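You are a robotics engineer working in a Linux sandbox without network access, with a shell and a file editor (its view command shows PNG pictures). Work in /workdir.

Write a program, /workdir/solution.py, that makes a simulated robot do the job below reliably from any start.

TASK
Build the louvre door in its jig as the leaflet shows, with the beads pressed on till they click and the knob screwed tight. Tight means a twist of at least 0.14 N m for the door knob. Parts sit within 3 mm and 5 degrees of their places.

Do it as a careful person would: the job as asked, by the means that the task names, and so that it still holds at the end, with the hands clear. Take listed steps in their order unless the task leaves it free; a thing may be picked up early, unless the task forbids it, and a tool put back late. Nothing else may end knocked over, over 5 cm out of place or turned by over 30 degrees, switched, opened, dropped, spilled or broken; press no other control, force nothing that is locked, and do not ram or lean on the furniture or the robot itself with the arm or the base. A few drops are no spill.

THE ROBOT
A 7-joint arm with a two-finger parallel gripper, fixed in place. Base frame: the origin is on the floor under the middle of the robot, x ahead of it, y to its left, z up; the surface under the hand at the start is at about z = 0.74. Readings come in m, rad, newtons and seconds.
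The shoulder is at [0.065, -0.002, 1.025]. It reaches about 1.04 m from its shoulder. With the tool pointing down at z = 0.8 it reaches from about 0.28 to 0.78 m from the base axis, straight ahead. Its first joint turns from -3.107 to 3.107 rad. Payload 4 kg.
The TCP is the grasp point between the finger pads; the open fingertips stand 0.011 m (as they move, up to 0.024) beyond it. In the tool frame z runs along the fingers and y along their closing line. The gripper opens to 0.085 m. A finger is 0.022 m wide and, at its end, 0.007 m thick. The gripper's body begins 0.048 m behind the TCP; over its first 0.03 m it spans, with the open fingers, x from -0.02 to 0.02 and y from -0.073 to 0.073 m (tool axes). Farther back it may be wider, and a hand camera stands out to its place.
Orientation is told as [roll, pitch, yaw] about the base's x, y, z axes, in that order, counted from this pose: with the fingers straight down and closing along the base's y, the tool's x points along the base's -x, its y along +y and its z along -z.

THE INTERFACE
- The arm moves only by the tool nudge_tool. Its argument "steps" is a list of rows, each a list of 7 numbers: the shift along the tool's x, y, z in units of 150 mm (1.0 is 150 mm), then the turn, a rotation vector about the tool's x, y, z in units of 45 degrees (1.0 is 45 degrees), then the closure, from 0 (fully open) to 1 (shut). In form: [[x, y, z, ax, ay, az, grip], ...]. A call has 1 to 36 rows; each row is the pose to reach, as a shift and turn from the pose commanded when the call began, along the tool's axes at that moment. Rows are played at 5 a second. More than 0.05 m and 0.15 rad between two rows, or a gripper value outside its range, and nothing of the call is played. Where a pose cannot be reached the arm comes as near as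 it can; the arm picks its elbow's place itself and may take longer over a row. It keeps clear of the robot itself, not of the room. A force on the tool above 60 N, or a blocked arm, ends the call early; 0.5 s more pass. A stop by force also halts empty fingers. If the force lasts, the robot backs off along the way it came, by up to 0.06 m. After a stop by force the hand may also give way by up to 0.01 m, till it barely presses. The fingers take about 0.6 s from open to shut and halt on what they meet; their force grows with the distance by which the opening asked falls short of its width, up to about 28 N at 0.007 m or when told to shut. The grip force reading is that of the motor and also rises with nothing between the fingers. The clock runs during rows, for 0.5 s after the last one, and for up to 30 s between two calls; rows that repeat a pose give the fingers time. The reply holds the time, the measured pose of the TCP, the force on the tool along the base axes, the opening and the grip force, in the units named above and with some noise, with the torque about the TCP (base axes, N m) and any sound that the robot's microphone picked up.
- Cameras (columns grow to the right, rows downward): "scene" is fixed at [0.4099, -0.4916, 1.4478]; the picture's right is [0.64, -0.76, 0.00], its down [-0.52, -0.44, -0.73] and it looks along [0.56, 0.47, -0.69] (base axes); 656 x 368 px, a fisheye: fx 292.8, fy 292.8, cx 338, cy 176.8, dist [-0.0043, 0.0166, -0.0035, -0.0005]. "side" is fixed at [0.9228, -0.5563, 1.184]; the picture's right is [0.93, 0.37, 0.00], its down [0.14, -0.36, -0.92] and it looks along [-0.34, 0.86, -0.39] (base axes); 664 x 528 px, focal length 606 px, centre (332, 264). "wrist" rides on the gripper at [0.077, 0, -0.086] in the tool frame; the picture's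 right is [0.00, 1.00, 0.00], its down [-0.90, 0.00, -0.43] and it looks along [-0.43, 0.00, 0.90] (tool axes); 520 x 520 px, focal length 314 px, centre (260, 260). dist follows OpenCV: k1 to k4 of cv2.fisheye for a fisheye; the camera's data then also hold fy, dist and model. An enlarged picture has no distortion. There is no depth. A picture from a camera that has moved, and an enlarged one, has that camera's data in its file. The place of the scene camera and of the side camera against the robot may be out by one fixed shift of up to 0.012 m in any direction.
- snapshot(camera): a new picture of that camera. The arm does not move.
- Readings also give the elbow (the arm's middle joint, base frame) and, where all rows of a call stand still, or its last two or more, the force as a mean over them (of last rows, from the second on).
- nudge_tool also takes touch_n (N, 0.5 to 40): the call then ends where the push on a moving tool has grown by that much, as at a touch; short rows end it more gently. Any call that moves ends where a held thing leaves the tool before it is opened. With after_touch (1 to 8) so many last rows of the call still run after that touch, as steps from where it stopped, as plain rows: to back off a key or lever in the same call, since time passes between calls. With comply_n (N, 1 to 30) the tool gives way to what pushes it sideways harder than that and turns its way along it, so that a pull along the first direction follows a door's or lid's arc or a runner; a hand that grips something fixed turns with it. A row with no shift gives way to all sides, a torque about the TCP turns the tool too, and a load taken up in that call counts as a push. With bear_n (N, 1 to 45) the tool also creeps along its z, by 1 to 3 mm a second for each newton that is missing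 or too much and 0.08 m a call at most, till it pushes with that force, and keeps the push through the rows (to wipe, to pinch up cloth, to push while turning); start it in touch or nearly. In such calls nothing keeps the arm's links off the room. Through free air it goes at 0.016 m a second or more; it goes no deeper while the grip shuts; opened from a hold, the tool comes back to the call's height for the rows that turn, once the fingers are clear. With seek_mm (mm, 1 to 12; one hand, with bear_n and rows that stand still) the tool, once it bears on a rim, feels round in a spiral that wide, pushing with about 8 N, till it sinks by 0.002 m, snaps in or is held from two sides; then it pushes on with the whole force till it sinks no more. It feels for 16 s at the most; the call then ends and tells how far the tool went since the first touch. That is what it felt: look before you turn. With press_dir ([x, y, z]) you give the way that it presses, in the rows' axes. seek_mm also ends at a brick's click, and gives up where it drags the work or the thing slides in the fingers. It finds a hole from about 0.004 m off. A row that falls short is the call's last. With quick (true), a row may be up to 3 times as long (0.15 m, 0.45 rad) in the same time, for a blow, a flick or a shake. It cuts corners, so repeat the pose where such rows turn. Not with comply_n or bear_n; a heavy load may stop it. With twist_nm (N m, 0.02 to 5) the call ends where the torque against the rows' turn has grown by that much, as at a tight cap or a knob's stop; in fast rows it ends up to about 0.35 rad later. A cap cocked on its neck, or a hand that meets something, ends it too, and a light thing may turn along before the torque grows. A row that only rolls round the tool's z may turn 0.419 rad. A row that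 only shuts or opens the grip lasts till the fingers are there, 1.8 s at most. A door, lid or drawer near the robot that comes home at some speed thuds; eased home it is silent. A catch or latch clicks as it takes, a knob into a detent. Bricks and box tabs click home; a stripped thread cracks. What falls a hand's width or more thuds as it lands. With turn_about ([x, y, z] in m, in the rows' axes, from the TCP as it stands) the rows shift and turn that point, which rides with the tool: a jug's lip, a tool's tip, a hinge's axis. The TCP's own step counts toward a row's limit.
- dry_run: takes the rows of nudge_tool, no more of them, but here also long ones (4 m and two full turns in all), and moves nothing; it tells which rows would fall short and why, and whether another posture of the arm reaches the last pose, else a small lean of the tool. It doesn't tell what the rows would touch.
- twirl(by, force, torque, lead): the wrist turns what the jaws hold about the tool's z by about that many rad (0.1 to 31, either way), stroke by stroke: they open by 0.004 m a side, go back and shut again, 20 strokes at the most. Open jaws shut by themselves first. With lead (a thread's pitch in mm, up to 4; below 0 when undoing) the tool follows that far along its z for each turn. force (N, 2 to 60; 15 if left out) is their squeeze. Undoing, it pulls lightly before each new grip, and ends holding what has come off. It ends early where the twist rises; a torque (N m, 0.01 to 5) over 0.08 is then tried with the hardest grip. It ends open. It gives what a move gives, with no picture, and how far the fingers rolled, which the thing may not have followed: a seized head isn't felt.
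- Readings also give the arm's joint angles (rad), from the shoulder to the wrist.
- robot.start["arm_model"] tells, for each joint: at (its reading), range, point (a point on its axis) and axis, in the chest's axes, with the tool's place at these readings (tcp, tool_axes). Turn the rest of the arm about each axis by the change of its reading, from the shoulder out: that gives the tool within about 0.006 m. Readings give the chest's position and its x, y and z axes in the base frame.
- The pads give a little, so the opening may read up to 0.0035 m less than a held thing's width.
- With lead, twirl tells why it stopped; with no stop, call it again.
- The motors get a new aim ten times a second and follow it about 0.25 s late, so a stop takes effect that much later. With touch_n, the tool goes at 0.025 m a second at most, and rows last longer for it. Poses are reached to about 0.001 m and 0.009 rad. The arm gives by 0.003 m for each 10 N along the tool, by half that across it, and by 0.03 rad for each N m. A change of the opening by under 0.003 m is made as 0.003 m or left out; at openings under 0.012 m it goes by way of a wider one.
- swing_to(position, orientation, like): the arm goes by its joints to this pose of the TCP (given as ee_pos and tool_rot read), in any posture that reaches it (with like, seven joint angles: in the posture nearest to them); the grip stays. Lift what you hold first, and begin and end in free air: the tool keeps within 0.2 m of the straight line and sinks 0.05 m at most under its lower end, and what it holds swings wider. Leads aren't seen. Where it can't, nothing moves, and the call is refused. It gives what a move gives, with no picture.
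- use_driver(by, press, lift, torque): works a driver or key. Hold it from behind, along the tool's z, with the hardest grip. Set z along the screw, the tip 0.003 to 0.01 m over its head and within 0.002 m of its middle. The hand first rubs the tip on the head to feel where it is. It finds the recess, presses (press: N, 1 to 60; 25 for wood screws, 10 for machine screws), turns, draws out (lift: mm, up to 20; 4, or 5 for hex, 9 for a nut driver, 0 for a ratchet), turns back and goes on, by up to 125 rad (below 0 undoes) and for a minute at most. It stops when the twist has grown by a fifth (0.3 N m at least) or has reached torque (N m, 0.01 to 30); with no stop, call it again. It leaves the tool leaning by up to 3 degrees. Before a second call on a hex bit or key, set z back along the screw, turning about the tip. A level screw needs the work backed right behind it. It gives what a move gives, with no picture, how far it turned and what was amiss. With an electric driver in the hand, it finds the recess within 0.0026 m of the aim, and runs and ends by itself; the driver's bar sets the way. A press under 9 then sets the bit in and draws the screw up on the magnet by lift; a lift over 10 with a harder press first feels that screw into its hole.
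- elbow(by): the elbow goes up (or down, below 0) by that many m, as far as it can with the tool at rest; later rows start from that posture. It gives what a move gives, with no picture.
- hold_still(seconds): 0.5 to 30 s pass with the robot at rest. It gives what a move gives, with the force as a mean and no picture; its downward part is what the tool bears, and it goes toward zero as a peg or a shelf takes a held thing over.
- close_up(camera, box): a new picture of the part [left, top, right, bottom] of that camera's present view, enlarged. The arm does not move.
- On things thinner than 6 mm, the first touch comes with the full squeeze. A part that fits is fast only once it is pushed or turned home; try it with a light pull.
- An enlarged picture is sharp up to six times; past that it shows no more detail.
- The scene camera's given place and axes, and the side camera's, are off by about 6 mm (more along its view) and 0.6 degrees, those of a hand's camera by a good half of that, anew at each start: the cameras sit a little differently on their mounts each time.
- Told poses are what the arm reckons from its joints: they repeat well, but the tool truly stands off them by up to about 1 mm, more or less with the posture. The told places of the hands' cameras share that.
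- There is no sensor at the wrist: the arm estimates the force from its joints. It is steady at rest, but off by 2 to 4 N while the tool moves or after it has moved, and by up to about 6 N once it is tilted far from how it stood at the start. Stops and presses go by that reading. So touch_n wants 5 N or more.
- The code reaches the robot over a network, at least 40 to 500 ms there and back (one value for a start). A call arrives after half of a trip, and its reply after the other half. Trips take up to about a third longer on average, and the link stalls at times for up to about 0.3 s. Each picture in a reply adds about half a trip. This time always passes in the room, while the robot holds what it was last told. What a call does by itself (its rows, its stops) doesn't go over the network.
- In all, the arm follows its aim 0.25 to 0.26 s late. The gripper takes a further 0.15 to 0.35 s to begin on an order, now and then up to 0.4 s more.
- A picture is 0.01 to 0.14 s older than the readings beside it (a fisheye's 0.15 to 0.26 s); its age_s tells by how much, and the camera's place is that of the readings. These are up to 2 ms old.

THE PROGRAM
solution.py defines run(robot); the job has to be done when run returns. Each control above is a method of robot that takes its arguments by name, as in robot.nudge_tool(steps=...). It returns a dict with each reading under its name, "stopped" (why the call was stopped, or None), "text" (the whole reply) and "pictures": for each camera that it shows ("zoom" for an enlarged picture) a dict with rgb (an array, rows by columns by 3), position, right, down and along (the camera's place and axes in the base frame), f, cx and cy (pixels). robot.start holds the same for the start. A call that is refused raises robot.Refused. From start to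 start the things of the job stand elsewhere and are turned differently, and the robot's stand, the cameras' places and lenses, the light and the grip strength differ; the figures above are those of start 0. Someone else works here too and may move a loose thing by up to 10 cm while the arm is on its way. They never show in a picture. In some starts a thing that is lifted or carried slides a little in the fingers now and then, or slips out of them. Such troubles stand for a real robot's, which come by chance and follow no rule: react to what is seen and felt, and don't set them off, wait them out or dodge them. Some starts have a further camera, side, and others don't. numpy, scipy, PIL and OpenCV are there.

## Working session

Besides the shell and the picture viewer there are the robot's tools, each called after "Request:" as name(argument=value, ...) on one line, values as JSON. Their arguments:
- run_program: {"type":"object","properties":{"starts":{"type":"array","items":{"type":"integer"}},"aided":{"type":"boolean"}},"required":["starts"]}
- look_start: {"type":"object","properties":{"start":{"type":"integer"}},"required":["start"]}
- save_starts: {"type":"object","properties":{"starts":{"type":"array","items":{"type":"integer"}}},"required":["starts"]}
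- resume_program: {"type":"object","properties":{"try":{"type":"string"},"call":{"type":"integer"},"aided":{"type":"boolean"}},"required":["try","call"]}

Start 0 reads:
clock: 0.0
ee_pos: [0.2238, 0.3845, 1.0327]
tool_rot: [0.0, 0.0, 0.0]
force: [0.0, 0.0, 0.0]
moment: [0.0, 0.0, 0.0]
finger_gap: 0.0852
gripper_force: 0.1
joint angles: [1.161, 0.279, -0.005, 1.573, 0.002, 1.29, 1.976]
elbow: [0.111, 0.104, 1.429]
chest position: [-0.0001, 0.0002, 1.0247]
chest axes: [[1.0, 0.0002, 0.0], [-0.0002, 1.0, 0.0], [0.0, 0.0, 1.0]]
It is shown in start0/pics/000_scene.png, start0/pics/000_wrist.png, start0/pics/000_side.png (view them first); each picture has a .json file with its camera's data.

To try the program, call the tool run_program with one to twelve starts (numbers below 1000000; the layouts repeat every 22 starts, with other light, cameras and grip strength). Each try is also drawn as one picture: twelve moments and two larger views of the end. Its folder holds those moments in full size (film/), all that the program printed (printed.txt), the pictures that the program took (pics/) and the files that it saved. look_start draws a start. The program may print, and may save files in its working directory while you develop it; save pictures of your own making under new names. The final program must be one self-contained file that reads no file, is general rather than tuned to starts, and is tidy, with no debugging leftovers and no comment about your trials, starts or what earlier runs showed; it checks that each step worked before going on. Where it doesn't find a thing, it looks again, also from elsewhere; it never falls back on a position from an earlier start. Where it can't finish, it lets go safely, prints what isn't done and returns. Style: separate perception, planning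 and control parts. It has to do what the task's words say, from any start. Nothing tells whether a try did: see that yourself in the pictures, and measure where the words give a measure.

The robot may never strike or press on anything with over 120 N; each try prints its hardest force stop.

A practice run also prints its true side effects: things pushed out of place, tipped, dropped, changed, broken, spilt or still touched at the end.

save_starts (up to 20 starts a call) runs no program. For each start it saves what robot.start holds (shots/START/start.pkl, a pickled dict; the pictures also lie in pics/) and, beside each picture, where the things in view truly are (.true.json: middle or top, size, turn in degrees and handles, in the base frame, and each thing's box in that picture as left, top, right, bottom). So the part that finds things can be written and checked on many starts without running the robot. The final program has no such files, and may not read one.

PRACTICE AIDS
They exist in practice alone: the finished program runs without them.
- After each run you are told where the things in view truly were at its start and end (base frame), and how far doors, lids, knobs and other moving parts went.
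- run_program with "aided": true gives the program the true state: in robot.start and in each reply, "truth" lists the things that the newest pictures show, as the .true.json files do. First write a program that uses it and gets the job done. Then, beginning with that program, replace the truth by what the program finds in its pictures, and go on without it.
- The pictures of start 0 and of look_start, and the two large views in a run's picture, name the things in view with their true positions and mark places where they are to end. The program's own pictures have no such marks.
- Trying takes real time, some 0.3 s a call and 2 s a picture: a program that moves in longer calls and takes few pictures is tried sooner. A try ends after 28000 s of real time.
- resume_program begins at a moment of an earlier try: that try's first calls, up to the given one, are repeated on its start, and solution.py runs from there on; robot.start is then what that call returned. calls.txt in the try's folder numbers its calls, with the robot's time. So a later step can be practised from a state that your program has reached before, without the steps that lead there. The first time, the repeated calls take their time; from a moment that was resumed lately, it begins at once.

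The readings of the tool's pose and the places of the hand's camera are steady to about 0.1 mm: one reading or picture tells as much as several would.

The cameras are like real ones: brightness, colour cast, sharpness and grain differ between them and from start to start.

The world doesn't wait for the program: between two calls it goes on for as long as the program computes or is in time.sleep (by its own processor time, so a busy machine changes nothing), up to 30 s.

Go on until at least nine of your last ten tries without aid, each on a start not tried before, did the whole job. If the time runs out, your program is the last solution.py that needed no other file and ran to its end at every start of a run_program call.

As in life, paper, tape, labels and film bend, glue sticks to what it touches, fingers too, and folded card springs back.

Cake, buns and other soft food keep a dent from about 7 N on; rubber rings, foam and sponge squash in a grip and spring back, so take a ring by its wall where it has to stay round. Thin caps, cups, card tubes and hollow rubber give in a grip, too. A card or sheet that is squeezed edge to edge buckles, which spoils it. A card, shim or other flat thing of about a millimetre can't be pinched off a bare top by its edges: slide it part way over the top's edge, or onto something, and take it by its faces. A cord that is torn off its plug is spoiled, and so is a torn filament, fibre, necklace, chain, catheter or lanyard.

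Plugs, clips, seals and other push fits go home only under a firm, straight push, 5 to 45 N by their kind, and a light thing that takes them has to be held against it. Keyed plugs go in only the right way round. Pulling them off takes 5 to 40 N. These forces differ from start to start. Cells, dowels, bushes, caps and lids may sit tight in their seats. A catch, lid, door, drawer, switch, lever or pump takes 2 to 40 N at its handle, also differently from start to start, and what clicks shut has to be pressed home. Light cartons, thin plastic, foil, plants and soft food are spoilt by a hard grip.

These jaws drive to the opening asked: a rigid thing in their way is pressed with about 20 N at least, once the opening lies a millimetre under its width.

```bash
cd /workdir; ls -laR . | head -50; for f in start0/pics/*.json; do echo $f; cat $f; echo; done; nproc; free -g; python3 -c "import numpy, scipy, cv2, PIL; print(numpy.__version__, scipy.__version__, cv2.__version__, PIL.__version__)"
```

```text
.:
total 16
drwxr-xr-x  4 agent agent 4096 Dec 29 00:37 .
drwxr-xr-x 22 root  root  4096 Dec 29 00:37 ..
drwxr-xr-x  2 agent agent 4096 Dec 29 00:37 pics
drwxr-xr-x  3 agent agent 4096 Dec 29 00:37 start0

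./pics:
total 8
drwxr-xr-x 2 agent agent 4096 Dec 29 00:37 .
drwxr-xr-x 4 agent agent 4096 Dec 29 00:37 ..

./start0:
total 12
drwxr-xr-x 3 agent agent 4096 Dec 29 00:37 .
drwxr-xr-x 4 agent agent 4096 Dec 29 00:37 ..
drwxr-xr-x 2 agent agent 4096 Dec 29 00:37 pics

./start0/pics:
total 1380
drwxr-xr-x 2 agent agent   4096 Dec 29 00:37 .
drwxr-xr-x 3 agent agent   4096 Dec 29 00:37 ..
-rw-r--r-- 1 agent agent    277 Jan  1  1970 000_scene.json
-rw-r--r-- 1 agent agent 394863 Jan  1  1970 000_scene.png
-rw-r--r-- 1 agent agent    197 Jan  1  1970 000_side.json
-rw-r--r-- 1 agent agent 554287 Jan  1  1970 000_side.png
-rw-r--r-- 1 agent agent    195 Jan  1  1970 000_wrist.json
-rw-r--r-- 1 agent agent 436599 Jan  1  1970 000_wrist.png
start0/pics/000_scene.json
{"position": [0.4099, -0.4916, 1.4478], "right": [0.6446, -0.7645, 0.0], "down": [-0.5238, -0.4416, -0.7284], "along": [0.5569, 0.4695, -0.6851], "f": 292.8, "cx": 338.0, "cy": 176.8, "fy": 292.8, "dist": [-0.0043, 0.0166, -0.0035, -0.0005], "model": "fisheye", "age_s": 0.217}
start0/pics/000_side.json
{"position": [0.9228, -0.5563, 1.184], "right": [0.9304, 0.3665, 0.0], "down": [0.1435, -0.3641, -0.9202], "along": [-0.3373, 0.8562, -0.3914], "f": 605.8, "cx": 332.0, "cy": 264.0, "age_s": 0.041}
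start0/pics/000_wrist.json
{"position": [0.1461, 0.384, 1.1185], "right": [-0.0006, 1.0, -0.0011], "down": [0.9022, 0.001, 0.4315], "along": [0.4315, -0.0008, -0.9022], "f": 314.1, "cx": 260.0, "cy": 260.0, "age_s": 0.027}
2
               total        used        free      shared  buff/cache   available
Mem:               3           0           3           0           0           3
Swap:              0           0           0
2.3.5 1.16.1 4.12.0 12.3.0
```

View /workdir/start0/pics/000_scene.png

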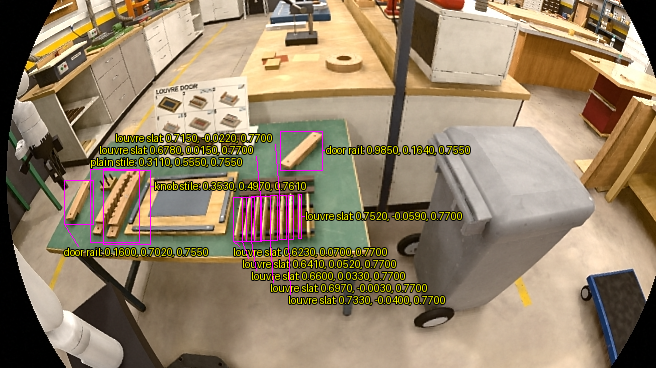

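View /workdir/start0/pics/000_wrist.png

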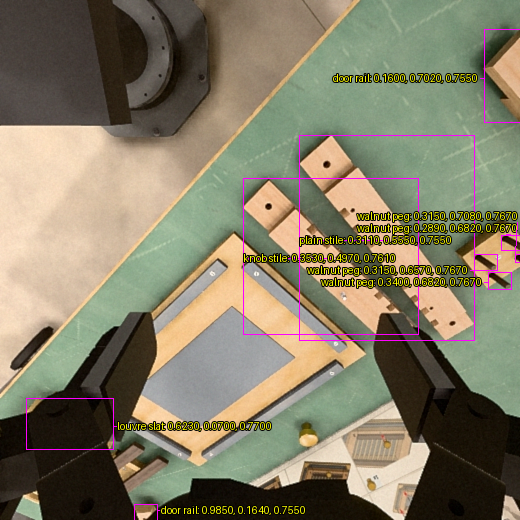

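View /workdir/start0/pics/000_side.png

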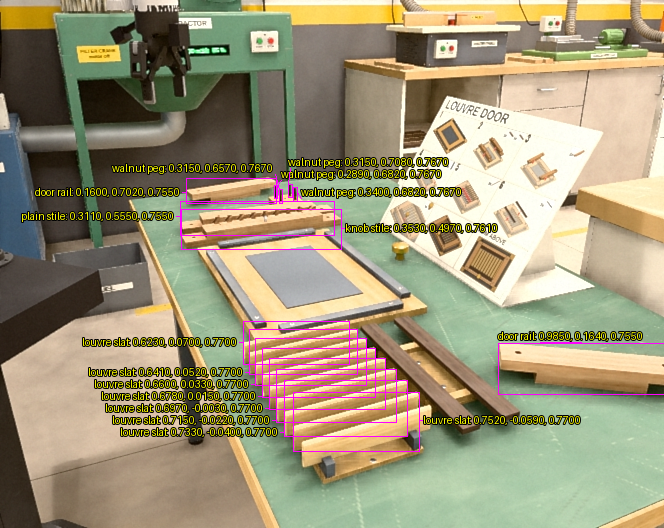

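Request:
save_starts(starts=[0,1,2,3,4,5,6,7,8,9,10,11,12,13,14,15,16,17,18,19])

```text
shots/0: start.pkl, pics/000_scene.true.json, pics/000_wrist.true.json, pics/000_side.true.json
shots/1: start.pkl, pics/000_scene.true.json, pics/000_wrist.true.json, pics/000_side.true.json
shots/2: start.pkl, pics/000_scene.true.json, pics/000_wrist.true.json, pics/000_side.true.json
shots/3: start.pkl, pics/000_scene.true.json, pics/000_wrist.true.json, pics/000_side.true.json
shots/4: start.pkl, pics/000_scene.true.json, pics/000_wrist.true.json, pics/000_side.true.json
shots/5: start.pkl, pics/000_scene.true.json, pics/000_wrist.true.json, pics/000_side.true.json
shots/6: start.pkl, pics/000_scene.true.json, pics/000_wrist.true.json, pics/000_side.true.json
shots/7: start.pkl, pics/000_scene.true.json, pics/000_wrist.true.json, pics/000_side.true.json
shots/8: start.pkl, pics/000_scene.true.json, pics/000_wrist.true.json, pics/000_side.true.json
shots/9: start.pkl, pics/000_scene.true.json, pics/000_wrist.true.json, pics/000_side.true.json
shots/10: start.pkl, pics/000_scene.true.json, pics/000_wrist.true.json, pics/000_side.true.json
shots/11: start.pkl, pics/000_scene.true.json, pics/000_wrist.true.json, pics/000_side.true.json
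shots/12: start.pkl, pics/000_scene.true.json, pics/000_wrist.true.json, pics/000_side.true.json
shots/13: start.pkl, pics/000_scene.true.json, pics/000_wrist.true.json, pics/000_side.true.json
shots/14: start.pkl, pics/000_scene.true.json, pics/000_wrist.true.json, pics/000_side.true.json
shots/15: start.pkl, pics/000_scene.true.json, pics/000_wrist.true.json, pics/000_side.true.json
shots/16: start.pkl, pics/000_scene.true.json, pics/000_wrist.true.json, pics/000_side.true.json
shots/17: start.pkl, pics/000_scene.true.json, pics/000_wrist.true.json, pics/000_side.true.json
shots/18: start.pkl, pics/000_scene.true.json, pics/000_wrist.true.json, pics/000_side.true.json
shots/19: start.pkl, pics/000_scene.true.json, pics/000_wrist.true.json, pics/000_side.true.json
```

```bash
cd /workdir; ls -R shots | head -40; cat shots/0/pics/*true.json; python3 -c "
import pickle
d=pickle.load(open('shots/0/start.pkl','rb'))
for k,v in d.items():
    if k!='pictures': print(k,v)
for k,v in d['pictures'].items(): print(k,{a:(b if a!='rgb' else b.shape) for a,b in v.items()})
"
```

```text
shots:
0
1
10
11
12
13
14
15
16
17
18
19
2
3
4
5
6
7
8
9

shots/0:
pics
start.pkl

shots/0/pics:
000_scene.json
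000_scene.png
000_scene.true.json
000_side.json
000_side.png
000_side.true.json
000_wrist.json
000_wrist.png
000_wrist.true.json

shots/1:
pics
start.pkl
{"time_s": 0.0, "things": [{"name": "knob stile", "centre": [0.353, 0.497, 0.761], "size": [0.336, 0.044, 0.042], "yaw": 46.0, "tilt": 0, "foot_top_z": [0.74, 0.782], "box": [103, 170, 150, 244]}, {"name": "plain stile", "centre": [0.311, 0.555, 0.755], "size": [0.336, 0.044, 0.03], "yaw": 42.0, "tilt": 0, "foot_top_z": [0.74, 0.77], "box": [90, 169, 139, 242]}, {"name": "door rail", "centre": [0.985, 0.164, 0.755], "size": [0.042, 0.22, 0.03], "yaw": 101.0, "tilt": 0, "foot_top_z": [0.74, 0.77], "box": [280, 131, 322, 170]}, {"name": "door rail", "centre": [0.16, 0.702, 0.755], "size": [0.042, 0.22, 0.03], "yaw": -37.0, "tilt": 0, "foot_top_z": [0.74, 0.77], "box": [64, 180, 93, 224]}, {"name": "walnut peg", "centre": [0.289, 0.682, 0.767], "size": [0.008, 0.008, 0.042], "yaw": -135.0, "tilt": 0, "foot_top_z": [0.746, 0.788]}, {"name": "walnut peg", "centre": [0.315, 0.657, 0.767], "size": [0.008, 0.008, 0.042], "yaw": -135.0, "tilt": 0, "foot_top_z": [0.746, 0.788]}, {"name": "walnut peg", "centre": [0.315, 0.708, 0.767], "size": [0.008, 0.008, 0.042], "yaw": -135.0, "tilt": 0, "foot_top_z": [0.746, 0.788]}, {"name": "walnut peg", "centre": [0.34, 0.682, 0.767], "size": [0.008, 0.008, 0.042], "yaw": -135.0, "tilt": 0, "foot_top_z": [0.746, 0.788]}, {"name": "louvre slat", "centre": [0.623, 0.07, 0.77], "size": [0.006, 0.147, 0.03], "yaw": -45.0, "tilt": 0, "foot_top_z": [0.755, 0.785], "box": [233, 197, 246, 241]}, {"name": "louvre slat", "centre": [0.641, 0.052, 0.77], "size": [0.006, 0.147, 0.03], "yaw": -45.0, "tilt": 0, "foot_top_z": [0.755, 0.785], "box": [242, 197, 254, 241]}, {"name": "louvre slat", "centre": [0.66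, 0.033, 0.77], "size": [0.006, 0.147, 0.03], "yaw": -45.0, "tilt": 0, "foot_top_z": [0.755, 0.785], "box": [251, 196, 261, 241]}, {"name": "louvre slat", "centre": [0.678, 0.015, 0.77], "size": [0.006, 0.147, 0.03], "yaw": -45.0, "tilt": 0, "foot_top_z": [0.755, 0.785], "box": [260, 196, 270, 240]}, {"name": "louvre slat", "centre": [0.697, -0.003, 0.77], "size": [0.006, 0.147, 0.03], "yaw": -45.0, "tilt": 0, "foot_top_z": [0.755, 0.785], "box": [270, 195, 277, 240]}, {"name": "louvre slat", "centre": [0.715, -0.022, 0.77], "size": [0.006, 0.147, 0.03], "yaw": -45.0, "tilt": 0, "foot_top_z": [0.755, 0.785], "box": [279, 195, 286, 239]}, {"name": "louvre slat", "centre": [0.733, -0.04, 0.77], "size": [0.006, 0.147, 0.03], "yaw": -45.0, "tilt": 0, "foot_top_z": [0.755, 0.785], "box": [288, 195, 293, 239]}, {"name": "louvre slat", "centre": [0.752, -0.059, 0.77], "size": [0.006, 0.147, 0.03], "yaw": -45.0, "tilt": 0, "foot_top_z": [0.755, 0.785], "box": [298, 194, 301, 238]}]}{"time_s": 0.0, "things": [{"name": "knob stile", "centre": [0.353, 0.497, 0.761], "size": [0.336, 0.044, 0.042], "yaw": 46.0, "tilt": 0, "foot_top_z": [0.74, 0.782], "box": [181, 209, 341, 249]}, {"name": "plain stile", "centre": [0.311, 0.555, 0.755], "size": [0.336, 0.044, 0.03], "yaw": 42.0, "tilt": 0, "foot_top_z": [0.74, 0.77], "box": [180, 201, 334, 235]}, {"name": "door rail", "centre": [0.985, 0.164, 0.755], "size": [0.042, 0.22, 0.03], "yaw": 101.0, "tilt": 0, "foot_top_z": [0.74, 0.77], "box": [498, 343, 664, 394]}, {"name": "door rail", "centre": [0.16, 0.702, 0.755], "size": [0.042, 0.22, 0.03], "yaw": -37.0, "tilt": 0, "foot_top_z": [0.74, 0.77], "box": [186, 178, 276, 203]}, {"name": "walnut peg", "centre": [0.289, 0.682, 0.767], "size": [0.008, 0.008, 0.042], "yaw": -135.0, "tilt": 0,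 "foot_top_z": [0.746, 0.788], "box": [274, 185, 277, 198]}, {"name": "walnut peg", "centre": [0.315, 0.657, 0.767], "size": [0.008, 0.008, 0.042], "yaw": -135.0, "tilt": 0, "foot_top_z": [0.746, 0.788], "box": [279, 189, 282, 203]}, {"name": "walnut peg", "centre": [0.315, 0.708, 0.767], "size": [0.008, 0.008, 0.042], "yaw": -135.0, "tilt": 0, "foot_top_z": [0.746, 0.788], "box": [288, 184, 292, 197]}, {"name": "walnut peg", "centre": [0.34, 0.682, 0.767], "size": [0.008, 0.008, 0.042], "yaw": -135.0, "tilt": 0, "foot_top_z": [0.746, 0.788], "box": [293, 187, 297, 201]}, {"name": "louvre slat", "centre": [0.623, 0.07, 0.77], "size": [0.006, 0.147, 0.03], "yaw": -45.0, "tilt": 0, "foot_top_z": [0.755, 0.785], "box": [243, 321, 349, 364]}, {"name": "louvre slat", "centre": [0.641, 0.052, 0.77], "size": [0.006, 0.147, 0.03], "yaw": -45.0, "tilt": 0, "foot_top_z": [0.755, 0.785], "box": [249, 329, 357, 374]}, {"name": "louvre slat", "centre": [0.66, 0.033, 0.77], "size": [0.006, 0.147, 0.03], "yaw": -45.0, "tilt": 0, "foot_top_z": [0.755, 0.785], "box": [255, 338, 366, 385]}, {"name": "louvre slat", "centre": [0.678, 0.015, 0.77], "size": [0.006, 0.147, 0.03], "yaw": -45.0, "tilt": 0, "foot_top_z": [0.755, 0.785], "box": [262, 348, 375, 397]}, {"name": "louvre slat", "centre": [0.697, -0.003, 0.77], "size": [0.006, 0.147, 0.03], "yaw": -45.0, "tilt": 0, "foot_top_z": [0.755, 0.785], "box": [269, 358, 385, 409]}, {"name": "louvre slat", "centre": [0.715, -0.022, 0.77], "size": [0.006, 0.147, 0.03], "yaw": -45.0, "tilt": 0, "foot_top_z": [0.755, 0.785], "box": [276, 369, 396, 422]}, {"name": "louvre slat", "centre": [0.733, -0.04, 0.77], "size": [0.006, 0.147, 0.03], "yaw": -45.0, "tilt": 0, "foot_top_z": [0.755, 0.785], "box": [284, 380, 407, 436]}, {"name": "louvre slat", "centre":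 [0.752, -0.059, 0.77], "size": [0.006, 0.147, 0.03], "yaw": -45.0, "tilt": 0, "foot_top_z": [0.755, 0.785], "box": [293, 392, 419, 451]}]}{"time_s": 0.0, "things": [{"name": "knob stile", "centre": [0.353, 0.497, 0.761], "size": [0.336, 0.044, 0.042], "yaw": 46.0, "tilt": 0, "foot_top_z": [0.74, 0.782], "box": [243, 178, 418, 334]}, {"name": "plain stile", "centre": [0.311, 0.555, 0.755], "size": [0.336, 0.044, 0.03], "yaw": 42.0, "tilt": 0, "foot_top_z": [0.74, 0.77], "box": [299, 135, 474, 340]}, {"name": "door rail", "centre": [0.985, 0.164, 0.755], "size": [0.042, 0.22, 0.03], "yaw": 101.0, "tilt": 0, "foot_top_z": [0.74, 0.77], "box": [134, 504, 157, 520]}, {"name": "door rail", "centre": [0.16, 0.702, 0.755], "size": [0.042, 0.22, 0.03], "yaw": -37.0, "tilt": 0, "foot_top_z": [0.74, 0.77], "box": [484, 29, 520, 122]}, {"name": "walnut peg", "centre": [0.289, 0.682, 0.767], "size": [0.008, 0.008, 0.042], "yaw": -135.0, "tilt": 0, "foot_top_z": [0.746, 0.788], "box": [501, 235, 520, 250]}, {"name": "walnut peg", "centre": [0.315, 0.657, 0.767], "size": [0.008, 0.008, 0.042], "yaw": -135.0, "tilt": 0, "foot_top_z": [0.746, 0.788], "box": [474, 254, 497, 270]}, {"name": "walnut peg", "centre": [0.315, 0.708, 0.767], "size": [0.008, 0.008, 0.042], "yaw": -135.0, "tilt": 0, "foot_top_z": [0.746, 0.788], "box": [515, 254, 520, 262]}, {"name": "walnut peg", "centre": [0.34, 0.682, 0.767], "size": [0.008, 0.008, 0.042], "yaw": -135.0, "tilt": 0, "foot_top_z": [0.746, 0.788], "box": [488, 272, 511, 289]}, {"name": "louvre slat", "centre": [0.623, 0.07, 0.77], "size": [0.006, 0.147, 0.03], "yaw": -45.0, "tilt": 0, "foot_top_z": [0.755, 0.785], "box": [26, 398, 113, 449]}, {"name": "louvre slat", "centre": [0.641, 0.052, 0.77], "size": [0.006, 0.147, 0.03], "yaw": -45.0, "tilt":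 0, "foot_top_z": [0.755, 0.785]}, {"name": "louvre slat", "centre": [0.66, 0.033, 0.77], "size": [0.006, 0.147, 0.03], "yaw": -45.0, "tilt": 0, "foot_top_z": [0.755, 0.785]}, {"name": "louvre slat", "centre": [0.678, 0.015, 0.77], "size": [0.006, 0.147, 0.03], "yaw": -45.0, "tilt": 0, "foot_top_z": [0.755, 0.785]}, {"name": "louvre slat", "centre": [0.697, -0.003, 0.77], "size": [0.006, 0.147, 0.03], "yaw": -45.0, "tilt": 0, "foot_top_z": [0.755, 0.785]}, {"name": "louvre slat", "centre": [0.715, -0.022, 0.77], "size": [0.006, 0.147, 0.03], "yaw": -45.0, "tilt": 0, "foot_top_z": [0.755, 0.785]}, {"name": "louvre slat", "centre": [0.733, -0.04, 0.77], "size": [0.006, 0.147, 0.03], "yaw": -45.0, "tilt": 0, "foot_top_z": [0.755, 0.785]}, {"name": "louvre slat", "centre": [0.752, -0.059, 0.77], "size": [0.006, 0.147, 0.03], "yaw": -45.0, "tilt": 0, "foot_top_z": [0.755, 0.785]}]}stopped None
text clock: 0.0
ee_pos: [0.2238, 0.3845, 1.0327]
tool_rot: [0.0, 0.0, 0.0]
force: [0.0, 0.0, 0.0]
moment: [0.0, 0.0, 0.0]
finger_gap: 0.0852
gripper_force: 0.1
joint angles: [1.161, 0.279, -0.005, 1.573, 0.002, 1.29, 1.976]
elbow: [0.111, 0.104, 1.429]
chest position: [-0.0001, 0.0002, 1.0247]
chest axes: [[1.0, 0.0002, 0.0], [-0.0002, 1.0, 0.0], [0.0, 0.0, 1.0]]
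clock 0.0
ee_pos [0.2238, 0.3845, 1.0327]
tool_rot [0.0, 0.0, 0.0]
force [0.0, 0.0, 0.0]
moment [0.0, 0.0, 0.0]
finger_gap 0.0852
gripper_force 0.1
joint angles [1.161, 0.279, -0.005, 1.573, 0.002, 1.29, 1.976]
elbow [0.111, 0.104, 1.429]
chest position [-0.0001, 0.0002, 1.0247]
chest axes [[1.0, 0.0002, 0.0], [-0.0002, 1.0, 0.0], [0.0, 0.0, 1.0]]
arm_model {'at': [1.16082, 0.27908, -0.00471, 1.57289, 0.00122, 1.29015, 1.97554], 'range': [[-3.05433, 3.05433], [-2.19911, 2.19911], [-3.05433, 3.05433], [0.03491, 2.53073], [-3.05433, 3.05433], [-2.04204, 2.04204], [-3.05433, 3.05433]], 'point': [[0.06, 0.0, -0.1284], [0.0649, -0.0021, 0.0], [0.0939, 0.0485, 0.2022], [0.1111, 0.1041, 0.4045], [0.1842, 0.2907, 0.3467], [0.2241, 0.3843, 0.3173], [0.2239, 0.3843, 0.1498]], 'axis': [[0.0, 0.0, 1.0], [-0.9171, 0.3986, 0.0], [-0.1098, -0.2526, -0.9613], [-0.9189, 0.3944, 0.0013], [-0.3786, -0.883, 0.2775], [-0.919, 0.3942, 0.0002], [0.0004, 0.0004, 1.0]], 'slides': [False, False, False, False, False, False, False], 'tcp': [0.2238, 0.3842, 0.0078], 'tool_axes': [[-1.0, 0.0005, 0.0004], [0.0005, 1.0, -0.0004], [-0.0004, -0.0004, -1.0]]}
scene {'position': array([ 0.4099, -0.4916,  1.4478]), 'right': array([ 0.6446, -0.7645,  0.    ]), 'down': array([-0.5238, -0.4416, -0.7284]), 'along': array([ 0.5569,  0.4695, -0.6851]), 'f': 292.8, 'cx': 338.0, 'cy': 176.8, 'fy': 292.8, 'dist': array([-0.0043,  0.0166, -0.0035, -0.0005]), 'model': 'fisheye', 'age_s': 0.217, 'rgb': (368, 656, 3)}
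wrist {'position': array([0.1461, 0.384 , 1.1185]), 'right': array([-6.0e-04,  1.0e+00, -1.1e-03]), 'down': array([0.9022, 0.001 , 0.4315]), 'along': array([ 4.315e-01, -8.000e-04, -9.022e-01]), 'f': 314.1, 'cx': 260.0, 'cy': 260.0, 'age_s': 0.027, 'rgb': (520, 520, 3)}
side {'position': array([ 0.9228, -0.5563,  1.184 ]), 'right': array([0.9304, 0.3665, 0.    ]), 'down': array([ 0.1435, -0.3641, -0.9202]), 'along': array([-0.3373,  0.8562, -0.3914]), 'f': 605.8, 'cx': 332.0, 'cy': 264.0, 'age_s': 0.041, 'rgb': (528, 664, 3)}
```

Request:
save_starts(starts=[20,21,22,23,24,25,44,45])

```text
shots/20: start.pkl, pics/000_scene.true.json, pics/000_wrist.true.json, pics/000_side.true.json
shots/21: start.pkl, pics/000_scene.true.json, pics/000_wrist.true.json, pics/000_side.true.json
shots/22: start.pkl, pics/000_scene.true.json, pics/000_wrist.true.json, pics/000_side.true.json
shots/23: start.pkl, pics/000_scene.true.json, pics/000_wrist.true.json, pics/000_side.true.json
shots/24: start.pkl, pics/000_scene.true.json, pics/000_wrist.true.json, pics/000_side.true.json
shots/25: start.pkl, pics/000_scene.true.json, pics/000_wrist.true.json, pics/000_side.true.json
shots/44: start.pkl, pics/000_scene.true.json, pics/000_wrist.true.json, pics/000_side.true.json
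shots/45: start.pkl, pics/000_scene.true.json, pics/000_wrist.true.json, pics/000_side.true.json
```

```bash
cd /workdir; mkdir -p tmp; cat > tmp/mont.py <<'E'
import sys, cv2, numpy as np
def mont(files, cols, out, w=None):
    ims=[cv2.imread(f) for f in files]
    W=w or max(i.shape[1] for i in ims)
    ims=[cv2.resize(i,(W,int(i.shape[0]*W/i.shape[1])),interpolation=cv2.INTER_AREA) for i in ims]
    H=max(i.shape[0] for i in ims)
    rows=(len(ims)+cols-1)//cols
    o=np.zeros((rows*H,cols*W,3),np.uint8)
    for k,i in enumerate(ims):
        cv2.putText(i,files[k].replace('/pics','')[-28:],(3,14),0,0.45,(0,255,255),1)
        o[(k//cols)*H:(k//cols)*H+i.shape[0],(k%cols)*W:(k%cols)*W+W]=i
    cv2.imwrite(out,o)
if __name__=='__main__':
    mont(sys.argv[4:],int(sys.argv[2]),sys.argv[1],int(sys.argv[3]) or None)
E
python3 tmp/mont.py tmp/a.png 3 0 $(for i in 0 1 2 3 4 5 6 7 8 9 10 11; do echo shots/$i/pics/000_scene.png; done)
python3 - <<'E'
import pickle,json,numpy as np
for s in list(range(26))+[44,45]:
    d=pickle.load(open(f'shots/{s}/start.pkl','rb'))
    th={}
    for c in d['pictures']:
        for t in json.load(open(f'shots/{s}/pics/000_{c}.true.json'))['things']:
            th[(t['name'],tuple(t['centre']))]=t
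    print('==',s,d['ee_pos'],d['tool_rot'],list(d['pictures']),d['chest position'],d['pictures']['scene']['position'],d['pictures']['wrist']['f'])
    sl=[t for t in th.values() if 'slat' in t['name']]
    pg=[t for t in th.values() if 'peg' in t['name']]
    for t in th.values():
        if t not in sl and t not in pg: print('   ',t['name'],t['centre'],t['size'],t['yaw'],t['tilt'],'r=%.2f'%np.hypot(*t['centre'][:2]))
    if sl: print('    slats',len(sl),sl[0]['centre'],sl[-1]['centre'],sl[0]['size'],sl[0]['yaw'])
    if pg: print('    pegs',len(pg),np.mean([t['centre'] for t in pg],0).round(3),pg[0]['size'],pg[0]['yaw'])
E
```

```text
== 0 [0.2238, 0.3845, 1.0327] [0.0, 0.0, 0.0] ['scene', 'wrist', 'side'] [-0.0001, 0.0002, 1.0247] [ 0.4099 -0.4916  1.4478] 314.1
    knob stile [0.353, 0.497, 0.761] [0.336, 0.044, 0.042] 46.0 0 r=0.61
    plain stile [0.311, 0.555, 0.755] [0.336, 0.044, 0.03] 42.0 0 r=0.64
    door rail [0.985, 0.164, 0.755] [0.042, 0.22, 0.03] 101.0 0 r=1.00
    door rail [0.16, 0.702, 0.755] [0.042, 0.22, 0.03] -37.0 0 r=0.72
    slats 8 [0.623, 0.07, 0.77] [0.752, -0.059, 0.77] [0.006, 0.147, 0.03] -45.0
    pegs 4 [0.315 0.682 0.767] [0.008, 0.008, 0.042] -135.0
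== 1 [0.5167, -0.1696, 1.0091] [0.0, 0.0, -0.002] ['scene', 'wrist', 'side'] [-0.0001, 0.0, 1.0249] [0.4127 0.6376 1.4585] 314.1
    knob stile [0.487, 0.099, 0.761] [0.336, 0.044, 0.042] -4.0 0 r=0.50
    plain stile [0.508, 0.179, 0.755] [0.336, 0.044, 0.03] -2.0 0 r=0.54
    door rail [0.664, -0.518, 0.755] [0.042, 0.22, 0.03] -173.0 0 r=0.84
    door rail [0.521, 0.35, 0.755] [0.042, 0.22, 0.03] -84.0 0 r=0.63
    slats 8 [0.39, -0.391, 0.77] [0.39, -0.573, 0.77] [0.006, 0.147, 0.03] -90.0
    pegs 4 [0.605 0.26  0.767] [0.008, 0.008, 0.042] 180.0
== 2 [0.3519, 0.296, 1.0387] [0.0, 0.0, 0.0] ['scene', 'wrist', 'side'] [-0.0, 0.0001, 1.0248] [ 0.0656 -0.4915  1.3012] 314.1
    knob stile [0.306, 0.456, 0.761] [0.336, 0.044, 0.042] 45.0 0 r=0.55
    plain stile [0.252, 0.5, 0.755] [0.336, 0.044, 0.03] 45.0 0 r=0.56
    door rail [0.951, 0.197, 0.755] [0.042, 0.22, 0.03] -106.0 0 r=0.97
    door rail [0.136, 0.599, 0.755] [0.042, 0.22, 0.03] 28.0 0 r=0.61
    slats 8 [0.588, 0.035, 0.77] [0.716, -0.094, 0.77] [0.006, 0.147, 0.03] -45.0
    pegs 4 [0.279 0.647 0.767] [0.008, 0.008, 0.042] -135.0
== 3 [0.4629, 0.0855, 1.0911] [0.0, 0.0, 0.0] ['scene', 'wrist', 'side'] [-0.0, 0.0001, 1.0247] [ 0.2275 -0.4949  1.2846] 314.1
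    knob stile [0.527, 0.098, 0.761] [0.336, 0.044, 0.042] -4.0 0 r=0.54
    plain stile [0.532, 0.179, 0.755] [0.336, 0.044, 0.03] -1.0 0 r=0.56
    door rail [0.74, -0.48, 0.755] [0.042, 0.22, 0.03] 172.0 0 r=0.88
    door rail [0.43, 0.336, 0.755] [0.042, 0.22, 0.03] 47.0 0 r=0.55
    slats 8 [0.39, -0.391, 0.77] [0.39, -0.573, 0.77] [0.006, 0.147, 0.03] -90.0
    pegs 4 [0.605 0.26  0.767] [0.008, 0.008, 0.042] 180.0
== 4 [0.5421, -0.04, 1.0038] [0.0, -0.001, -0.002] ['scene', 'wrist', 'side'] [-0.0001, 0.0, 1.0248] [0.0488 0.6342 1.4518] 314.1
    knob stile [0.749, 0.147, 0.761] [0.336, 0.044, 0.042] -1.0 0 r=0.76
    plain stile [0.653, 0.227, 0.755] [0.336, 0.044, 0.03] -178.0 0 r=0.69
    door rail [0.689, -0.459, 0.755] [0.042, 0.22, 0.03] 38.0 0 r=0.83
    door rail [0.403, 0.354, 0.755] [0.042, 0.22, 0.03] -127.0 0 r=0.54
    slats 8 [0.39, -0.341, 0.77] [0.39, -0.523, 0.77] [0.006, 0.147, 0.03] -90.0
    pegs 4 [0.605 0.31  0.767] [0.008, 0.008, 0.042] 180.0
== 5 [0.1904, -0.4253, 1.0524] [0.0, 0.0, 0.0] ['scene', 'wrist', 'side'] [-0.0001, 0.0001, 1.0249] [ 0.4081 -0.6431  1.2857] 314.1
    knob stile [0.474, 0.05, 0.761] [0.336, 0.044, 0.042] 3.0 0 r=0.48
    plain stile [0.468, 0.122, 0.755] [0.336, 0.044, 0.03] 0.0 0 r=0.48
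    door rail [0.714, -0.536, 0.755] [0.042, 0.22, 0.03] 122.0 0 r=0.89
    door rail [0.381, 0.279, 0.755] [0.042, 0.22, 0.03] 16.0 0 r=0.47
    slats 8 [0.39, -0.441, 0.77] [0.39, -0.623, 0.77] [0.006, 0.147, 0.03] -90.0
    pegs 4 [0.605 0.21  0.767] [0.008, 0.008, 0.042] 180.0
== 6 [0.5029, -0.0211, 1.0369] [-0.005, -0.003, 0.002] ['scene', 'wrist', 'side'] [0.0001, -0.0, 1.0247] [0.0632 0.648  1.4481] 314.1
    knob stile [0.3, 0.449, 0.761] [0.336, 0.044, 0.042] 47.0 0 r=0.54
    plain stile [0.252, 0.5, 0.755] [0.336, 0.044, 0.03] 45.0 0 r=0.56
    door rail [0.925, 0.099, 0.755] [0.042, 0.22, 0.03] -151.0 0 r=0.93
    door rail [0.113, 0.542, 0.755] [0.042, 0.22, 0.03] 156.0 0 r=0.55
    slats 8 [0.588, 0.035, 0.77] [0.716, -0.094, 0.77] [0.006, 0.147, 0.03] -45.0
    pegs 4 [0.279 0.647 0.767] [0.008, 0.008, 0.042] -135.0
== 7 [0.3403, 0.3319, 1.0352] [0.002, 0.0, 0.0] ['scene', 'wrist', 'side'] [-0.0, 0.0, 1.0247] [ 0.2292 -0.6454  1.4454] 314.1
    knob stile [0.37, 0.437, 0.761] [0.336, 0.044, 0.042] -139.0 0 r=0.57
    plain stile [0.288, 0.465, 0.755] [0.336, 0.044, 0.03] 45.0 0 r=0.55
    door rail [0.944, 0.129, 0.755] [0.042, 0.22, 0.03] 56.0 0 r=0.95
    door rail [0.16, 0.57, 0.755] [0.042, 0.22, 0.03] -124.0 0 r=0.59
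    slats 8 [0.623, -0.001, 0.77] [0.752, -0.129, 0.77] [0.006, 0.147, 0.03] -45.0
    pegs 4 [0.315 0.612 0.767] [0.008, 0.008, 0.042] -135.0
== 8 [0.4346, 0.1491, 1.0654] [0.0, 0.0, 0.0] ['scene', 'wrist', 'side'] [0.0001, 0.0001, 1.0248] [0.2219 0.6438 1.4433] 314.1
    knob stile [0.337, 0.497, 0.761] [0.336, 0.044, 0.042] 45.0 0 r=0.60
    plain stile [0.277, 0.535, 0.755] [0.336, 0.044, 0.03] 44.0 0 r=0.60
    door rail [0.943, 0.255, 0.755] [0.042, 0.22, 0.03] 114.0 0 r=0.98
    door rail [0.193, 0.714, 0.755] [0.042, 0.22, 0.03] -64.0 0 r=0.74
    slats 8 [0.623, 0.07, 0.77] [0.752, -0.059, 0.77] [0.006, 0.147, 0.03] -45.0
    pegs 4 [0.315 0.682 0.767] [0.008, 0.008, 0.042] -135.0
== 9 [0.1768, 0.412, 1.0202] [0.002, -0.002, -0.002] ['scene', 'wrist', 'side'] [0.0001, 0.0001, 1.0248] [0.2253 0.5026 1.4431] 314.1
    knob stile [0.337, 0.471, 0.761] [0.336, 0.044, 0.042] -136.0 0 r=0.58
    plain stile [0.281, 0.521, 0.755] [0.336, 0.044, 0.03] 44.0 0 r=0.59
    door rail [0.87, 0.15, 0.755] [0.042, 0.22, 0.03] 44.0 0 r=0.88
    door rail [0.16, 0.634, 0.755] [0.042, 0.22, 0.03] -119.0 0 r=0.65
    slats 8 [0.623, 0.07, 0.77] [0.752, -0.059, 0.77] [0.006, 0.147, 0.03] -45.0
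    pegs 4 [0.315 0.682 0.767] [0.008, 0.008, 0.042] -135.0
== 10 [0.3226, 0.3275, 1.0295] [0.0, 0.0, 0.0] ['scene', 'wrist', 'side'] [0.0, 0.0001, 1.0249] [ 0.3895 -0.4898  1.2897] 314.1
    knob stile [0.223, 0.508, 0.761] [0.336, 0.044, 0.042] 40.0 0 r=0.55
    plain stile [0.182, 0.571, 0.755] [0.336, 0.044, 0.03] 45.0 0 r=0.60
    door rail [0.823, 0.227, 0.755] [0.042, 0.22, 0.03] 51.0 0 r=0.85
    door rail [0.06, 0.656, 0.755] [0.042, 0.22, 0.03] -95.0 0 r=0.66
    slats 8 [0.517, 0.105, 0.77] [0.646, -0.023, 0.77] [0.006, 0.147, 0.03] -45.0
    pegs 4 [0.208 0.718 0.767] [0.008, 0.008, 0.042] -135.0
== 11 [0.2361, 0.4116, 1.0207] [0.0, 0.0, 0.0] ['scene', 'wrist', 'side'] [-0.0001, -0.0001, 1.0248] [0.2318 0.6501 1.2866] 314.1
    knob stile [0.328, 0.39, 0.761] [0.336, 0.044, 0.042] 50.0 0 r=0.51
    plain stile [0.306, 0.494, 0.755] [0.336, 0.044, 0.03] 40.0 0 r=0.58
    door rail [0.962, 0.032, 0.755] [0.042, 0.22, 0.03] -135.0 0 r=0.96
    door rail [0.143, 0.498, 0.755] [0.042, 0.22, 0.03] -62.0 0 r=0.52
    slats 8 [0.623, -0.001, 0.77] [0.752, -0.129, 0.77] [0.006, 0.147, 0.03] -45.0
    pegs 4 [0.315 0.612 0.767] [0.008, 0.008, 0.042] -135.0
== 12 [0.4836, 0.1543, 1.0679] [0.0, 0.002, 0.002] ['scene', 'wrist', 'side'] [0.0, -0.0003, 1.0247] [ 0.2322 -0.4959  1.4476] 314.1
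    knob stile [0.393, 0.525, 0.761] [0.336, 0.044, 0.042] 46.0 0 r=0.66
    plain stile [0.309, 0.534, 0.755] [0.336, 0.044, 0.03] 46.0 0 r=0.62
    door rail [1.016, 0.275, 0.755] [0.042, 0.22, 0.03] 73.0 0 r=1.05
    door rail [0.158, 0.61, 0.755] [0.042, 0.22, 0.03] 54.0 0 r=0.63
    slats 8 [0.623, 0.07, 0.77] [0.752, -0.059, 0.77] [0.006, 0.147, 0.03] -45.0
    pegs 4 [0.315 0.682 0.767] [0.008, 0.008, 0.042] -135.0
== 13 [0.3155, 0.3526, 1.0053] [0.002, -0.002, 0.0] ['scene', 'wrist', 'side'] [0.0, -0.0002, 1.0248] [0.4002 0.6445 1.283 ] 314.1
    knob stile [0.284, 0.437, 0.761] [0.336, 0.044, 0.042] 44.0 0 r=0.52
    plain stile [0.251, 0.514, 0.755] [0.336, 0.044, 0.03] 45.0 0 r=0.57
    door rail [0.879, 0.105, 0.755] [0.042, 0.22, 0.03] 33.0 0 r=0.89
    door rail [0.097, 0.613, 0.755] [0.042, 0.22, 0.03] 112.0 0 r=0.62
    slats 8 [0.588, 0.035, 0.77] [0.716, -0.094, 0.77] [0.006, 0.147, 0.03] -45.0
    pegs 4 [0.279 0.647 0.767] [0.008, 0.008, 0.042] -135.0
== 14 [0.3173, -0.3329, 0.9903] [0.0, -0.002, 0.0] ['scene', 'wrist', 'side'] [-0.0, -0.0002, 1.0249] [ 0.4101 -0.4984  1.4453] 314.1
    knob stile [0.481, 0.206, 0.761] [0.336, 0.044, 0.042] -1.0 0 r=0.52
    plain stile [0.483, 0.275, 0.755] [0.336, 0.044, 0.03] -2.0 0 r=0.56
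    door rail [0.786, -0.309, 0.755] [0.042, 0.22, 0.03] -10.0 0 r=0.84
    door rail [0.77, 0.446, 0.755] [0.042, 0.22, 0.03] -79.0 0 r=0.89
    slats 8 [0.39, -0.291, 0.77] [0.39, -0.473, 0.77] [0.006, 0.147, 0.03] -90.0
    pegs 4 [0.605 0.36  0.767] [0.008, 0.008, 0.042] 180.0
== 15 [0.5372, -0.0833, 1.0126] [0.0, 0.0, -0.001] ['scene', 'wrist', 'side'] [-0.0, -0.0, 1.0248] [ 0.0483 -0.6397  1.4455] 314.1
    knob stile [0.467, 0.088, 0.761] [0.336, 0.044, 0.042] -2.0 0 r=0.48
    plain stile [0.604, 0.169, 0.755] [0.336, 0.044, 0.03] -4.0 0 r=0.63
    door rail [0.743, -0.522, 0.755] [0.042, 0.22, 0.03] -141.0 0 r=0.91
    door rail [0.4, 0.33, 0.755] [0.042, 0.22, 0.03] 173.0 0 r=0.52
    slats 8 [0.39, -0.391, 0.77] [0.39, -0.573, 0.77] [0.006, 0.147, 0.03] -90.0
    pegs 4 [0.605 0.26  0.767] [0.008, 0.008, 0.042] 180.0
== 16 [0.5247, 0.0366, 0.9958] [0.0, 0.0, 0.0] ['scene', 'wrist', 'side'] [-0.0002, 0.0001, 1.0249] [0.4022 0.5    1.2823] 314.1
    knob stile [0.345, 0.391, 0.761] [0.336, 0.044, 0.042] 45.0 0 r=0.52
    plain stile [0.304, 0.475, 0.755] [0.336, 0.044, 0.03] 46.0 0 r=0.56
    door rail [0.989, 0.198, 0.755] [0.042, 0.22, 0.03] 145.0 0 r=1.01
    door rail [0.105, 0.522, 0.755] [0.042, 0.22, 0.03] 82.0 0 r=0.53
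    slats 8 [0.623, -0.001, 0.77] [0.752, -0.129, 0.77] [0.006, 0.147, 0.03] -45.0
    pegs 4 [0.315 0.612 0.767] [0.008, 0.008, 0.042] -135.0
== 17 [0.5315, -0.1137, 1.0067] [0.0, 0.0, 0.0] ['scene', 'wrist', 'side'] [-0.0001, 0.0001, 1.0249] [0.0588 0.5058 1.4455] 314.1
    knob stile [0.346, 0.496, 0.761] [0.336, 0.044, 0.042] 42.0 0 r=0.60
    plain stile [0.329, 0.596, 0.755] [0.336, 0.044, 0.03] 46.0 0 r=0.68
    door rail [0.915, 0.229, 0.755] [0.042, 0.22, 0.03] 32.0 0 r=0.94
    door rail [0.128, 0.608, 0.755] [0.042, 0.22, 0.03] -104.0 0 r=0.62
    slats 8 [0.623, 0.07, 0.77] [0.752, -0.059, 0.77] [0.006, 0.147, 0.03] -45.0
    pegs 4 [0.315 0.682 0.767] [0.008, 0.008, 0.042] -135.0
== 18 [0.4824, 0.023, 1.0062] [-0.004, -0.005, 0.005] ['scene', 'wrist', 'side'] [-0.0003, -0.0001, 1.0246] [0.221  0.4948 1.443 ] 314.1
    knob stile [0.332, 0.48, 0.761] [0.336, 0.044, 0.042] 44.0 0 r=0.58
    plain stile [0.281, 0.523, 0.755] [0.336, 0.044, 0.03] 45.0 0 r=0.59
    door rail [0.967, 0.168, 0.755] [0.042, 0.22, 0.03] 39.0 0 r=0.98
    door rail [0.192, 0.568, 0.755] [0.042, 0.22, 0.03] -64.0 0 r=0.60
    slats 8 [0.623, 0.07, 0.77] [0.752, -0.059, 0.77] [0.006, 0.147, 0.03] -45.0
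    pegs 4 [0.315 0.682 0.767] [0.008, 0.008, 0.042] -135.0
== 19 [0.3075, -0.3694, 1.0268] [0.002, 0.002, 0.0] ['scene', 'wrist', 'side'] [-0.0002, -0.0, 1.0248] [0.2328 0.4959 1.4483] 314.1
    knob stile [0.516, 0.365, 0.761] [0.336, 0.044, 0.042] 16.0 0 r=0.63
    plain stile [0.58, 0.154, 0.755] [0.336, 0.044, 0.03] 10.0 0 r=0.60
    door rail [0.678, -0.495, 0.755] [0.042, 0.22, 0.03] 154.0 0 r=0.84
    door rail [0.43, 0.252, 0.755] [0.042, 0.22, 0.03] -90.0 0 r=0.50
    slats 8 [0.39, -0.391, 0.77] [0.39, -0.573, 0.77] [0.006, 0.147, 0.03] -90.0
    pegs 4 [0.605 0.26  0.767] [0.008, 0.008, 0.042] 180.0
== 20 [0.4595, -0.2906, 1.055] [0.0, 0.0, 0.0] ['scene', 'wrist', 'side'] [0.0, -0.0, 1.0249] [0.2307 0.4955 1.4465] 314.1
    knob stile [0.491, 0.047, 0.761] [0.336, 0.044, 0.042] 3.0 0 r=0.49
    plain stile [0.478, 0.127, 0.755] [0.336, 0.044, 0.03] 0.0 0 r=0.49
    door rail [0.708, -0.521, 0.755] [0.042, 0.22, 0.03] -49.0 0 r=0.88
    door rail [0.504, 0.3, 0.755] [0.042, 0.22, 0.03] 99.0 0 r=0.59
    slats 8 [0.39, -0.441, 0.77] [0.39, -0.623, 0.77] [0.006, 0.147, 0.03] -90.0
    pegs 4 [0.605 0.21  0.767] [0.008, 0.008, 0.042] 180.0
== 21 [0.455, 0.1404, 1.0812] [0.0, 0.0, 0.0] ['scene', 'wrist', 'side'] [-0.0001, -0.0, 1.025] [0.0498 0.49   1.4452] 314.1
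    knob stile [0.491, 0.089, 0.761] [0.336, 0.044, 0.042] 0.0 0 r=0.50
    plain stile [0.52, 0.171, 0.755] [0.336, 0.044, 0.03] -4.0 0 r=0.55
    door rail [0.641, -0.479, 0.755] [0.042, 0.22, 0.03] 178.0 0 r=0.80
    door rail [0.428, 0.322, 0.755] [0.042, 0.22, 0.03] 104.0 0 r=0.54
    slats 8 [0.39, -0.391, 0.77] [0.39, -0.573, 0.77] [0.006, 0.147, 0.03] -90.0
    pegs 4 [0.605 0.26  0.767] [0.008, 0.008, 0.042] 180.0
== 22 [0.4436, 0.3133, 1.0619] [-0.002, 0.0, 0.002] ['scene', 'wrist', 'side'] [0.0001, 0.0, 1.025] [0.0526 0.4925 1.2839] 314.1
    knob stile [0.353, 0.497, 0.761] [0.336, 0.044, 0.042] 46.0 0 r=0.61
    plain stile [0.311, 0.555, 0.755] [0.336, 0.044, 0.03] 42.0 0 r=0.64
    door rail [0.985, 0.164, 0.755] [0.042, 0.22, 0.03] 101.0 0 r=1.00
    door rail [0.16, 0.702, 0.755] [0.042, 0.22, 0.03] -37.0 0 r=0.72
    slats 8 [0.623, 0.07, 0.77] [0.752, -0.059, 0.77] [0.006, 0.147, 0.03] -45.0
    pegs 4 [0.315 0.682 0.767] [0.008, 0.008, 0.042] -135.0
== 23 [0.4712, -0.2704, 1.0171] [0.0, 0.0, -0.002] ['scene', 'wrist', 'side'] [0.0, 0.0001, 1.0248] [0.4131 0.489  1.4548] 314.1
    knob stile [0.487, 0.099, 0.761] [0.336, 0.044, 0.042] -4.0 0 r=0.50
    plain stile [0.508, 0.179, 0.755] [0.336, 0.044, 0.03] -2.0 0 r=0.54
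    door rail [0.664, -0.518, 0.755] [0.042, 0.22, 0.03] -173.0 0 r=0.84
    door rail [0.521, 0.35, 0.755] [0.042, 0.22, 0.03] -84.0 0 r=0.63
    slats 8 [0.39, -0.391, 0.77] [0.39, -0.573, 0.77] [0.006, 0.147, 0.03] -90.0
    pegs 4 [0.605 0.26  0.767] [0.008, 0.008, 0.042] 180.0
== 24 [0.3078, 0.3416, 1.0278] [0.0, 0.0, 0.0] ['scene', 'wrist', 'side'] [-0.0001, -0.0001, 1.0249] [0.3976 0.6416 1.2844] 314.1
    knob stile [0.306, 0.456, 0.761] [0.336, 0.044, 0.042] 45.0 0 r=0.55
    plain stile [0.252, 0.5, 0.755] [0.336, 0.044, 0.03] 45.0 0 r=0.56
    door rail [0.951, 0.197, 0.755] [0.042, 0.22, 0.03] -106.0 0 r=0.97
    door rail [0.136, 0.599, 0.755] [0.042, 0.22, 0.03] 28.0 0 r=0.61
    slats 8 [0.588, 0.035, 0.77] [0.716, -0.094, 0.77] [0.006, 0.147, 0.03] -45.0
    pegs 4 [0.279 0.647 0.767] [0.008, 0.008, 0.042] -135.0
== 25 [0.3004, -0.3482, 1.0888] [0.0, 0.0, -0.002] ['scene', 'wrist', 'side'] [-0.0001, 0.0001, 1.0248] [ 0.4054 -0.4975  1.2831] 314.1
    knob stile [0.527, 0.098, 0.761] [0.336, 0.044, 0.042] -4.0 0 r=0.54
    plain stile [0.532, 0.179, 0.755] [0.336, 0.044, 0.03] -1.0 0 r=0.56
    door rail [0.74, -0.48, 0.755] [0.042, 0.22, 0.03] 172.0 0 r=0.88
    door rail [0.43, 0.336, 0.755] [0.042, 0.22, 0.03] 47.0 0 r=0.55
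    slats 8 [0.39, -0.391, 0.77] [0.39, -0.573, 0.77] [0.006, 0.147, 0.03] -90.0
    pegs 4 [0.605 0.26  0.767] [0.008, 0.008, 0.042] 180.0
== 44 [0.3088, 0.2942, 0.9987] [0.0, 0.0, -0.001] ['scene', 'wrist', 'side'] [0.0002, 0.0001, 1.0248] [0.406  0.5049 1.4439] 314.1
    knob stile [0.353, 0.497, 0.761] [0.336, 0.044, 0.042] 46.0 0 r=0.61
    plain stile [0.311, 0.555, 0.755] [0.336, 0.044, 0.03] 42.0 0 r=0.64
    door rail [0.985, 0.163, 0.755] [0.042, 0.22, 0.03] 101.0 0 r=1.00
    door rail [0.16, 0.702, 0.755] [0.042, 0.22, 0.03] -37.0 0 r=0.72
    slats 8 [0.623, 0.07, 0.77] [0.752, -0.059, 0.77] [0.006, 0.147, 0.03] -45.0
    pegs 4 [0.315 0.682 0.767] [0.008, 0.008, 0.042] -135.0
== 45 [0.4763, -0.1218, 0.9954] [0.001, 0.0, 0.0] ['scene', 'wrist', 'side'] [0.0001, -0.0001, 1.0248] [ 0.3973 -0.4933  1.2836] 314.1
    knob stile [0.487, 0.099, 0.761] [0.336, 0.044, 0.042] -4.0 0 r=0.50
    plain stile [0.508, 0.179, 0.755] [0.336, 0.044, 0.03] -2.0 0 r=0.54
    door rail [0.664, -0.518, 0.755] [0.042, 0.22, 0.03] -173.0 0 r=0.84
    door rail [0.521, 0.35, 0.755] [0.042, 0.22, 0.03] -84.0 0 r=0.63
    slats 8 [0.39, -0.391, 0.77] [0.39, -0.573, 0.77] [0.006, 0.147, 0.03] -90.0
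    pegs 4 [0.605 0.26  0.767] [0.008, 0.008, 0.042] 180.0
```

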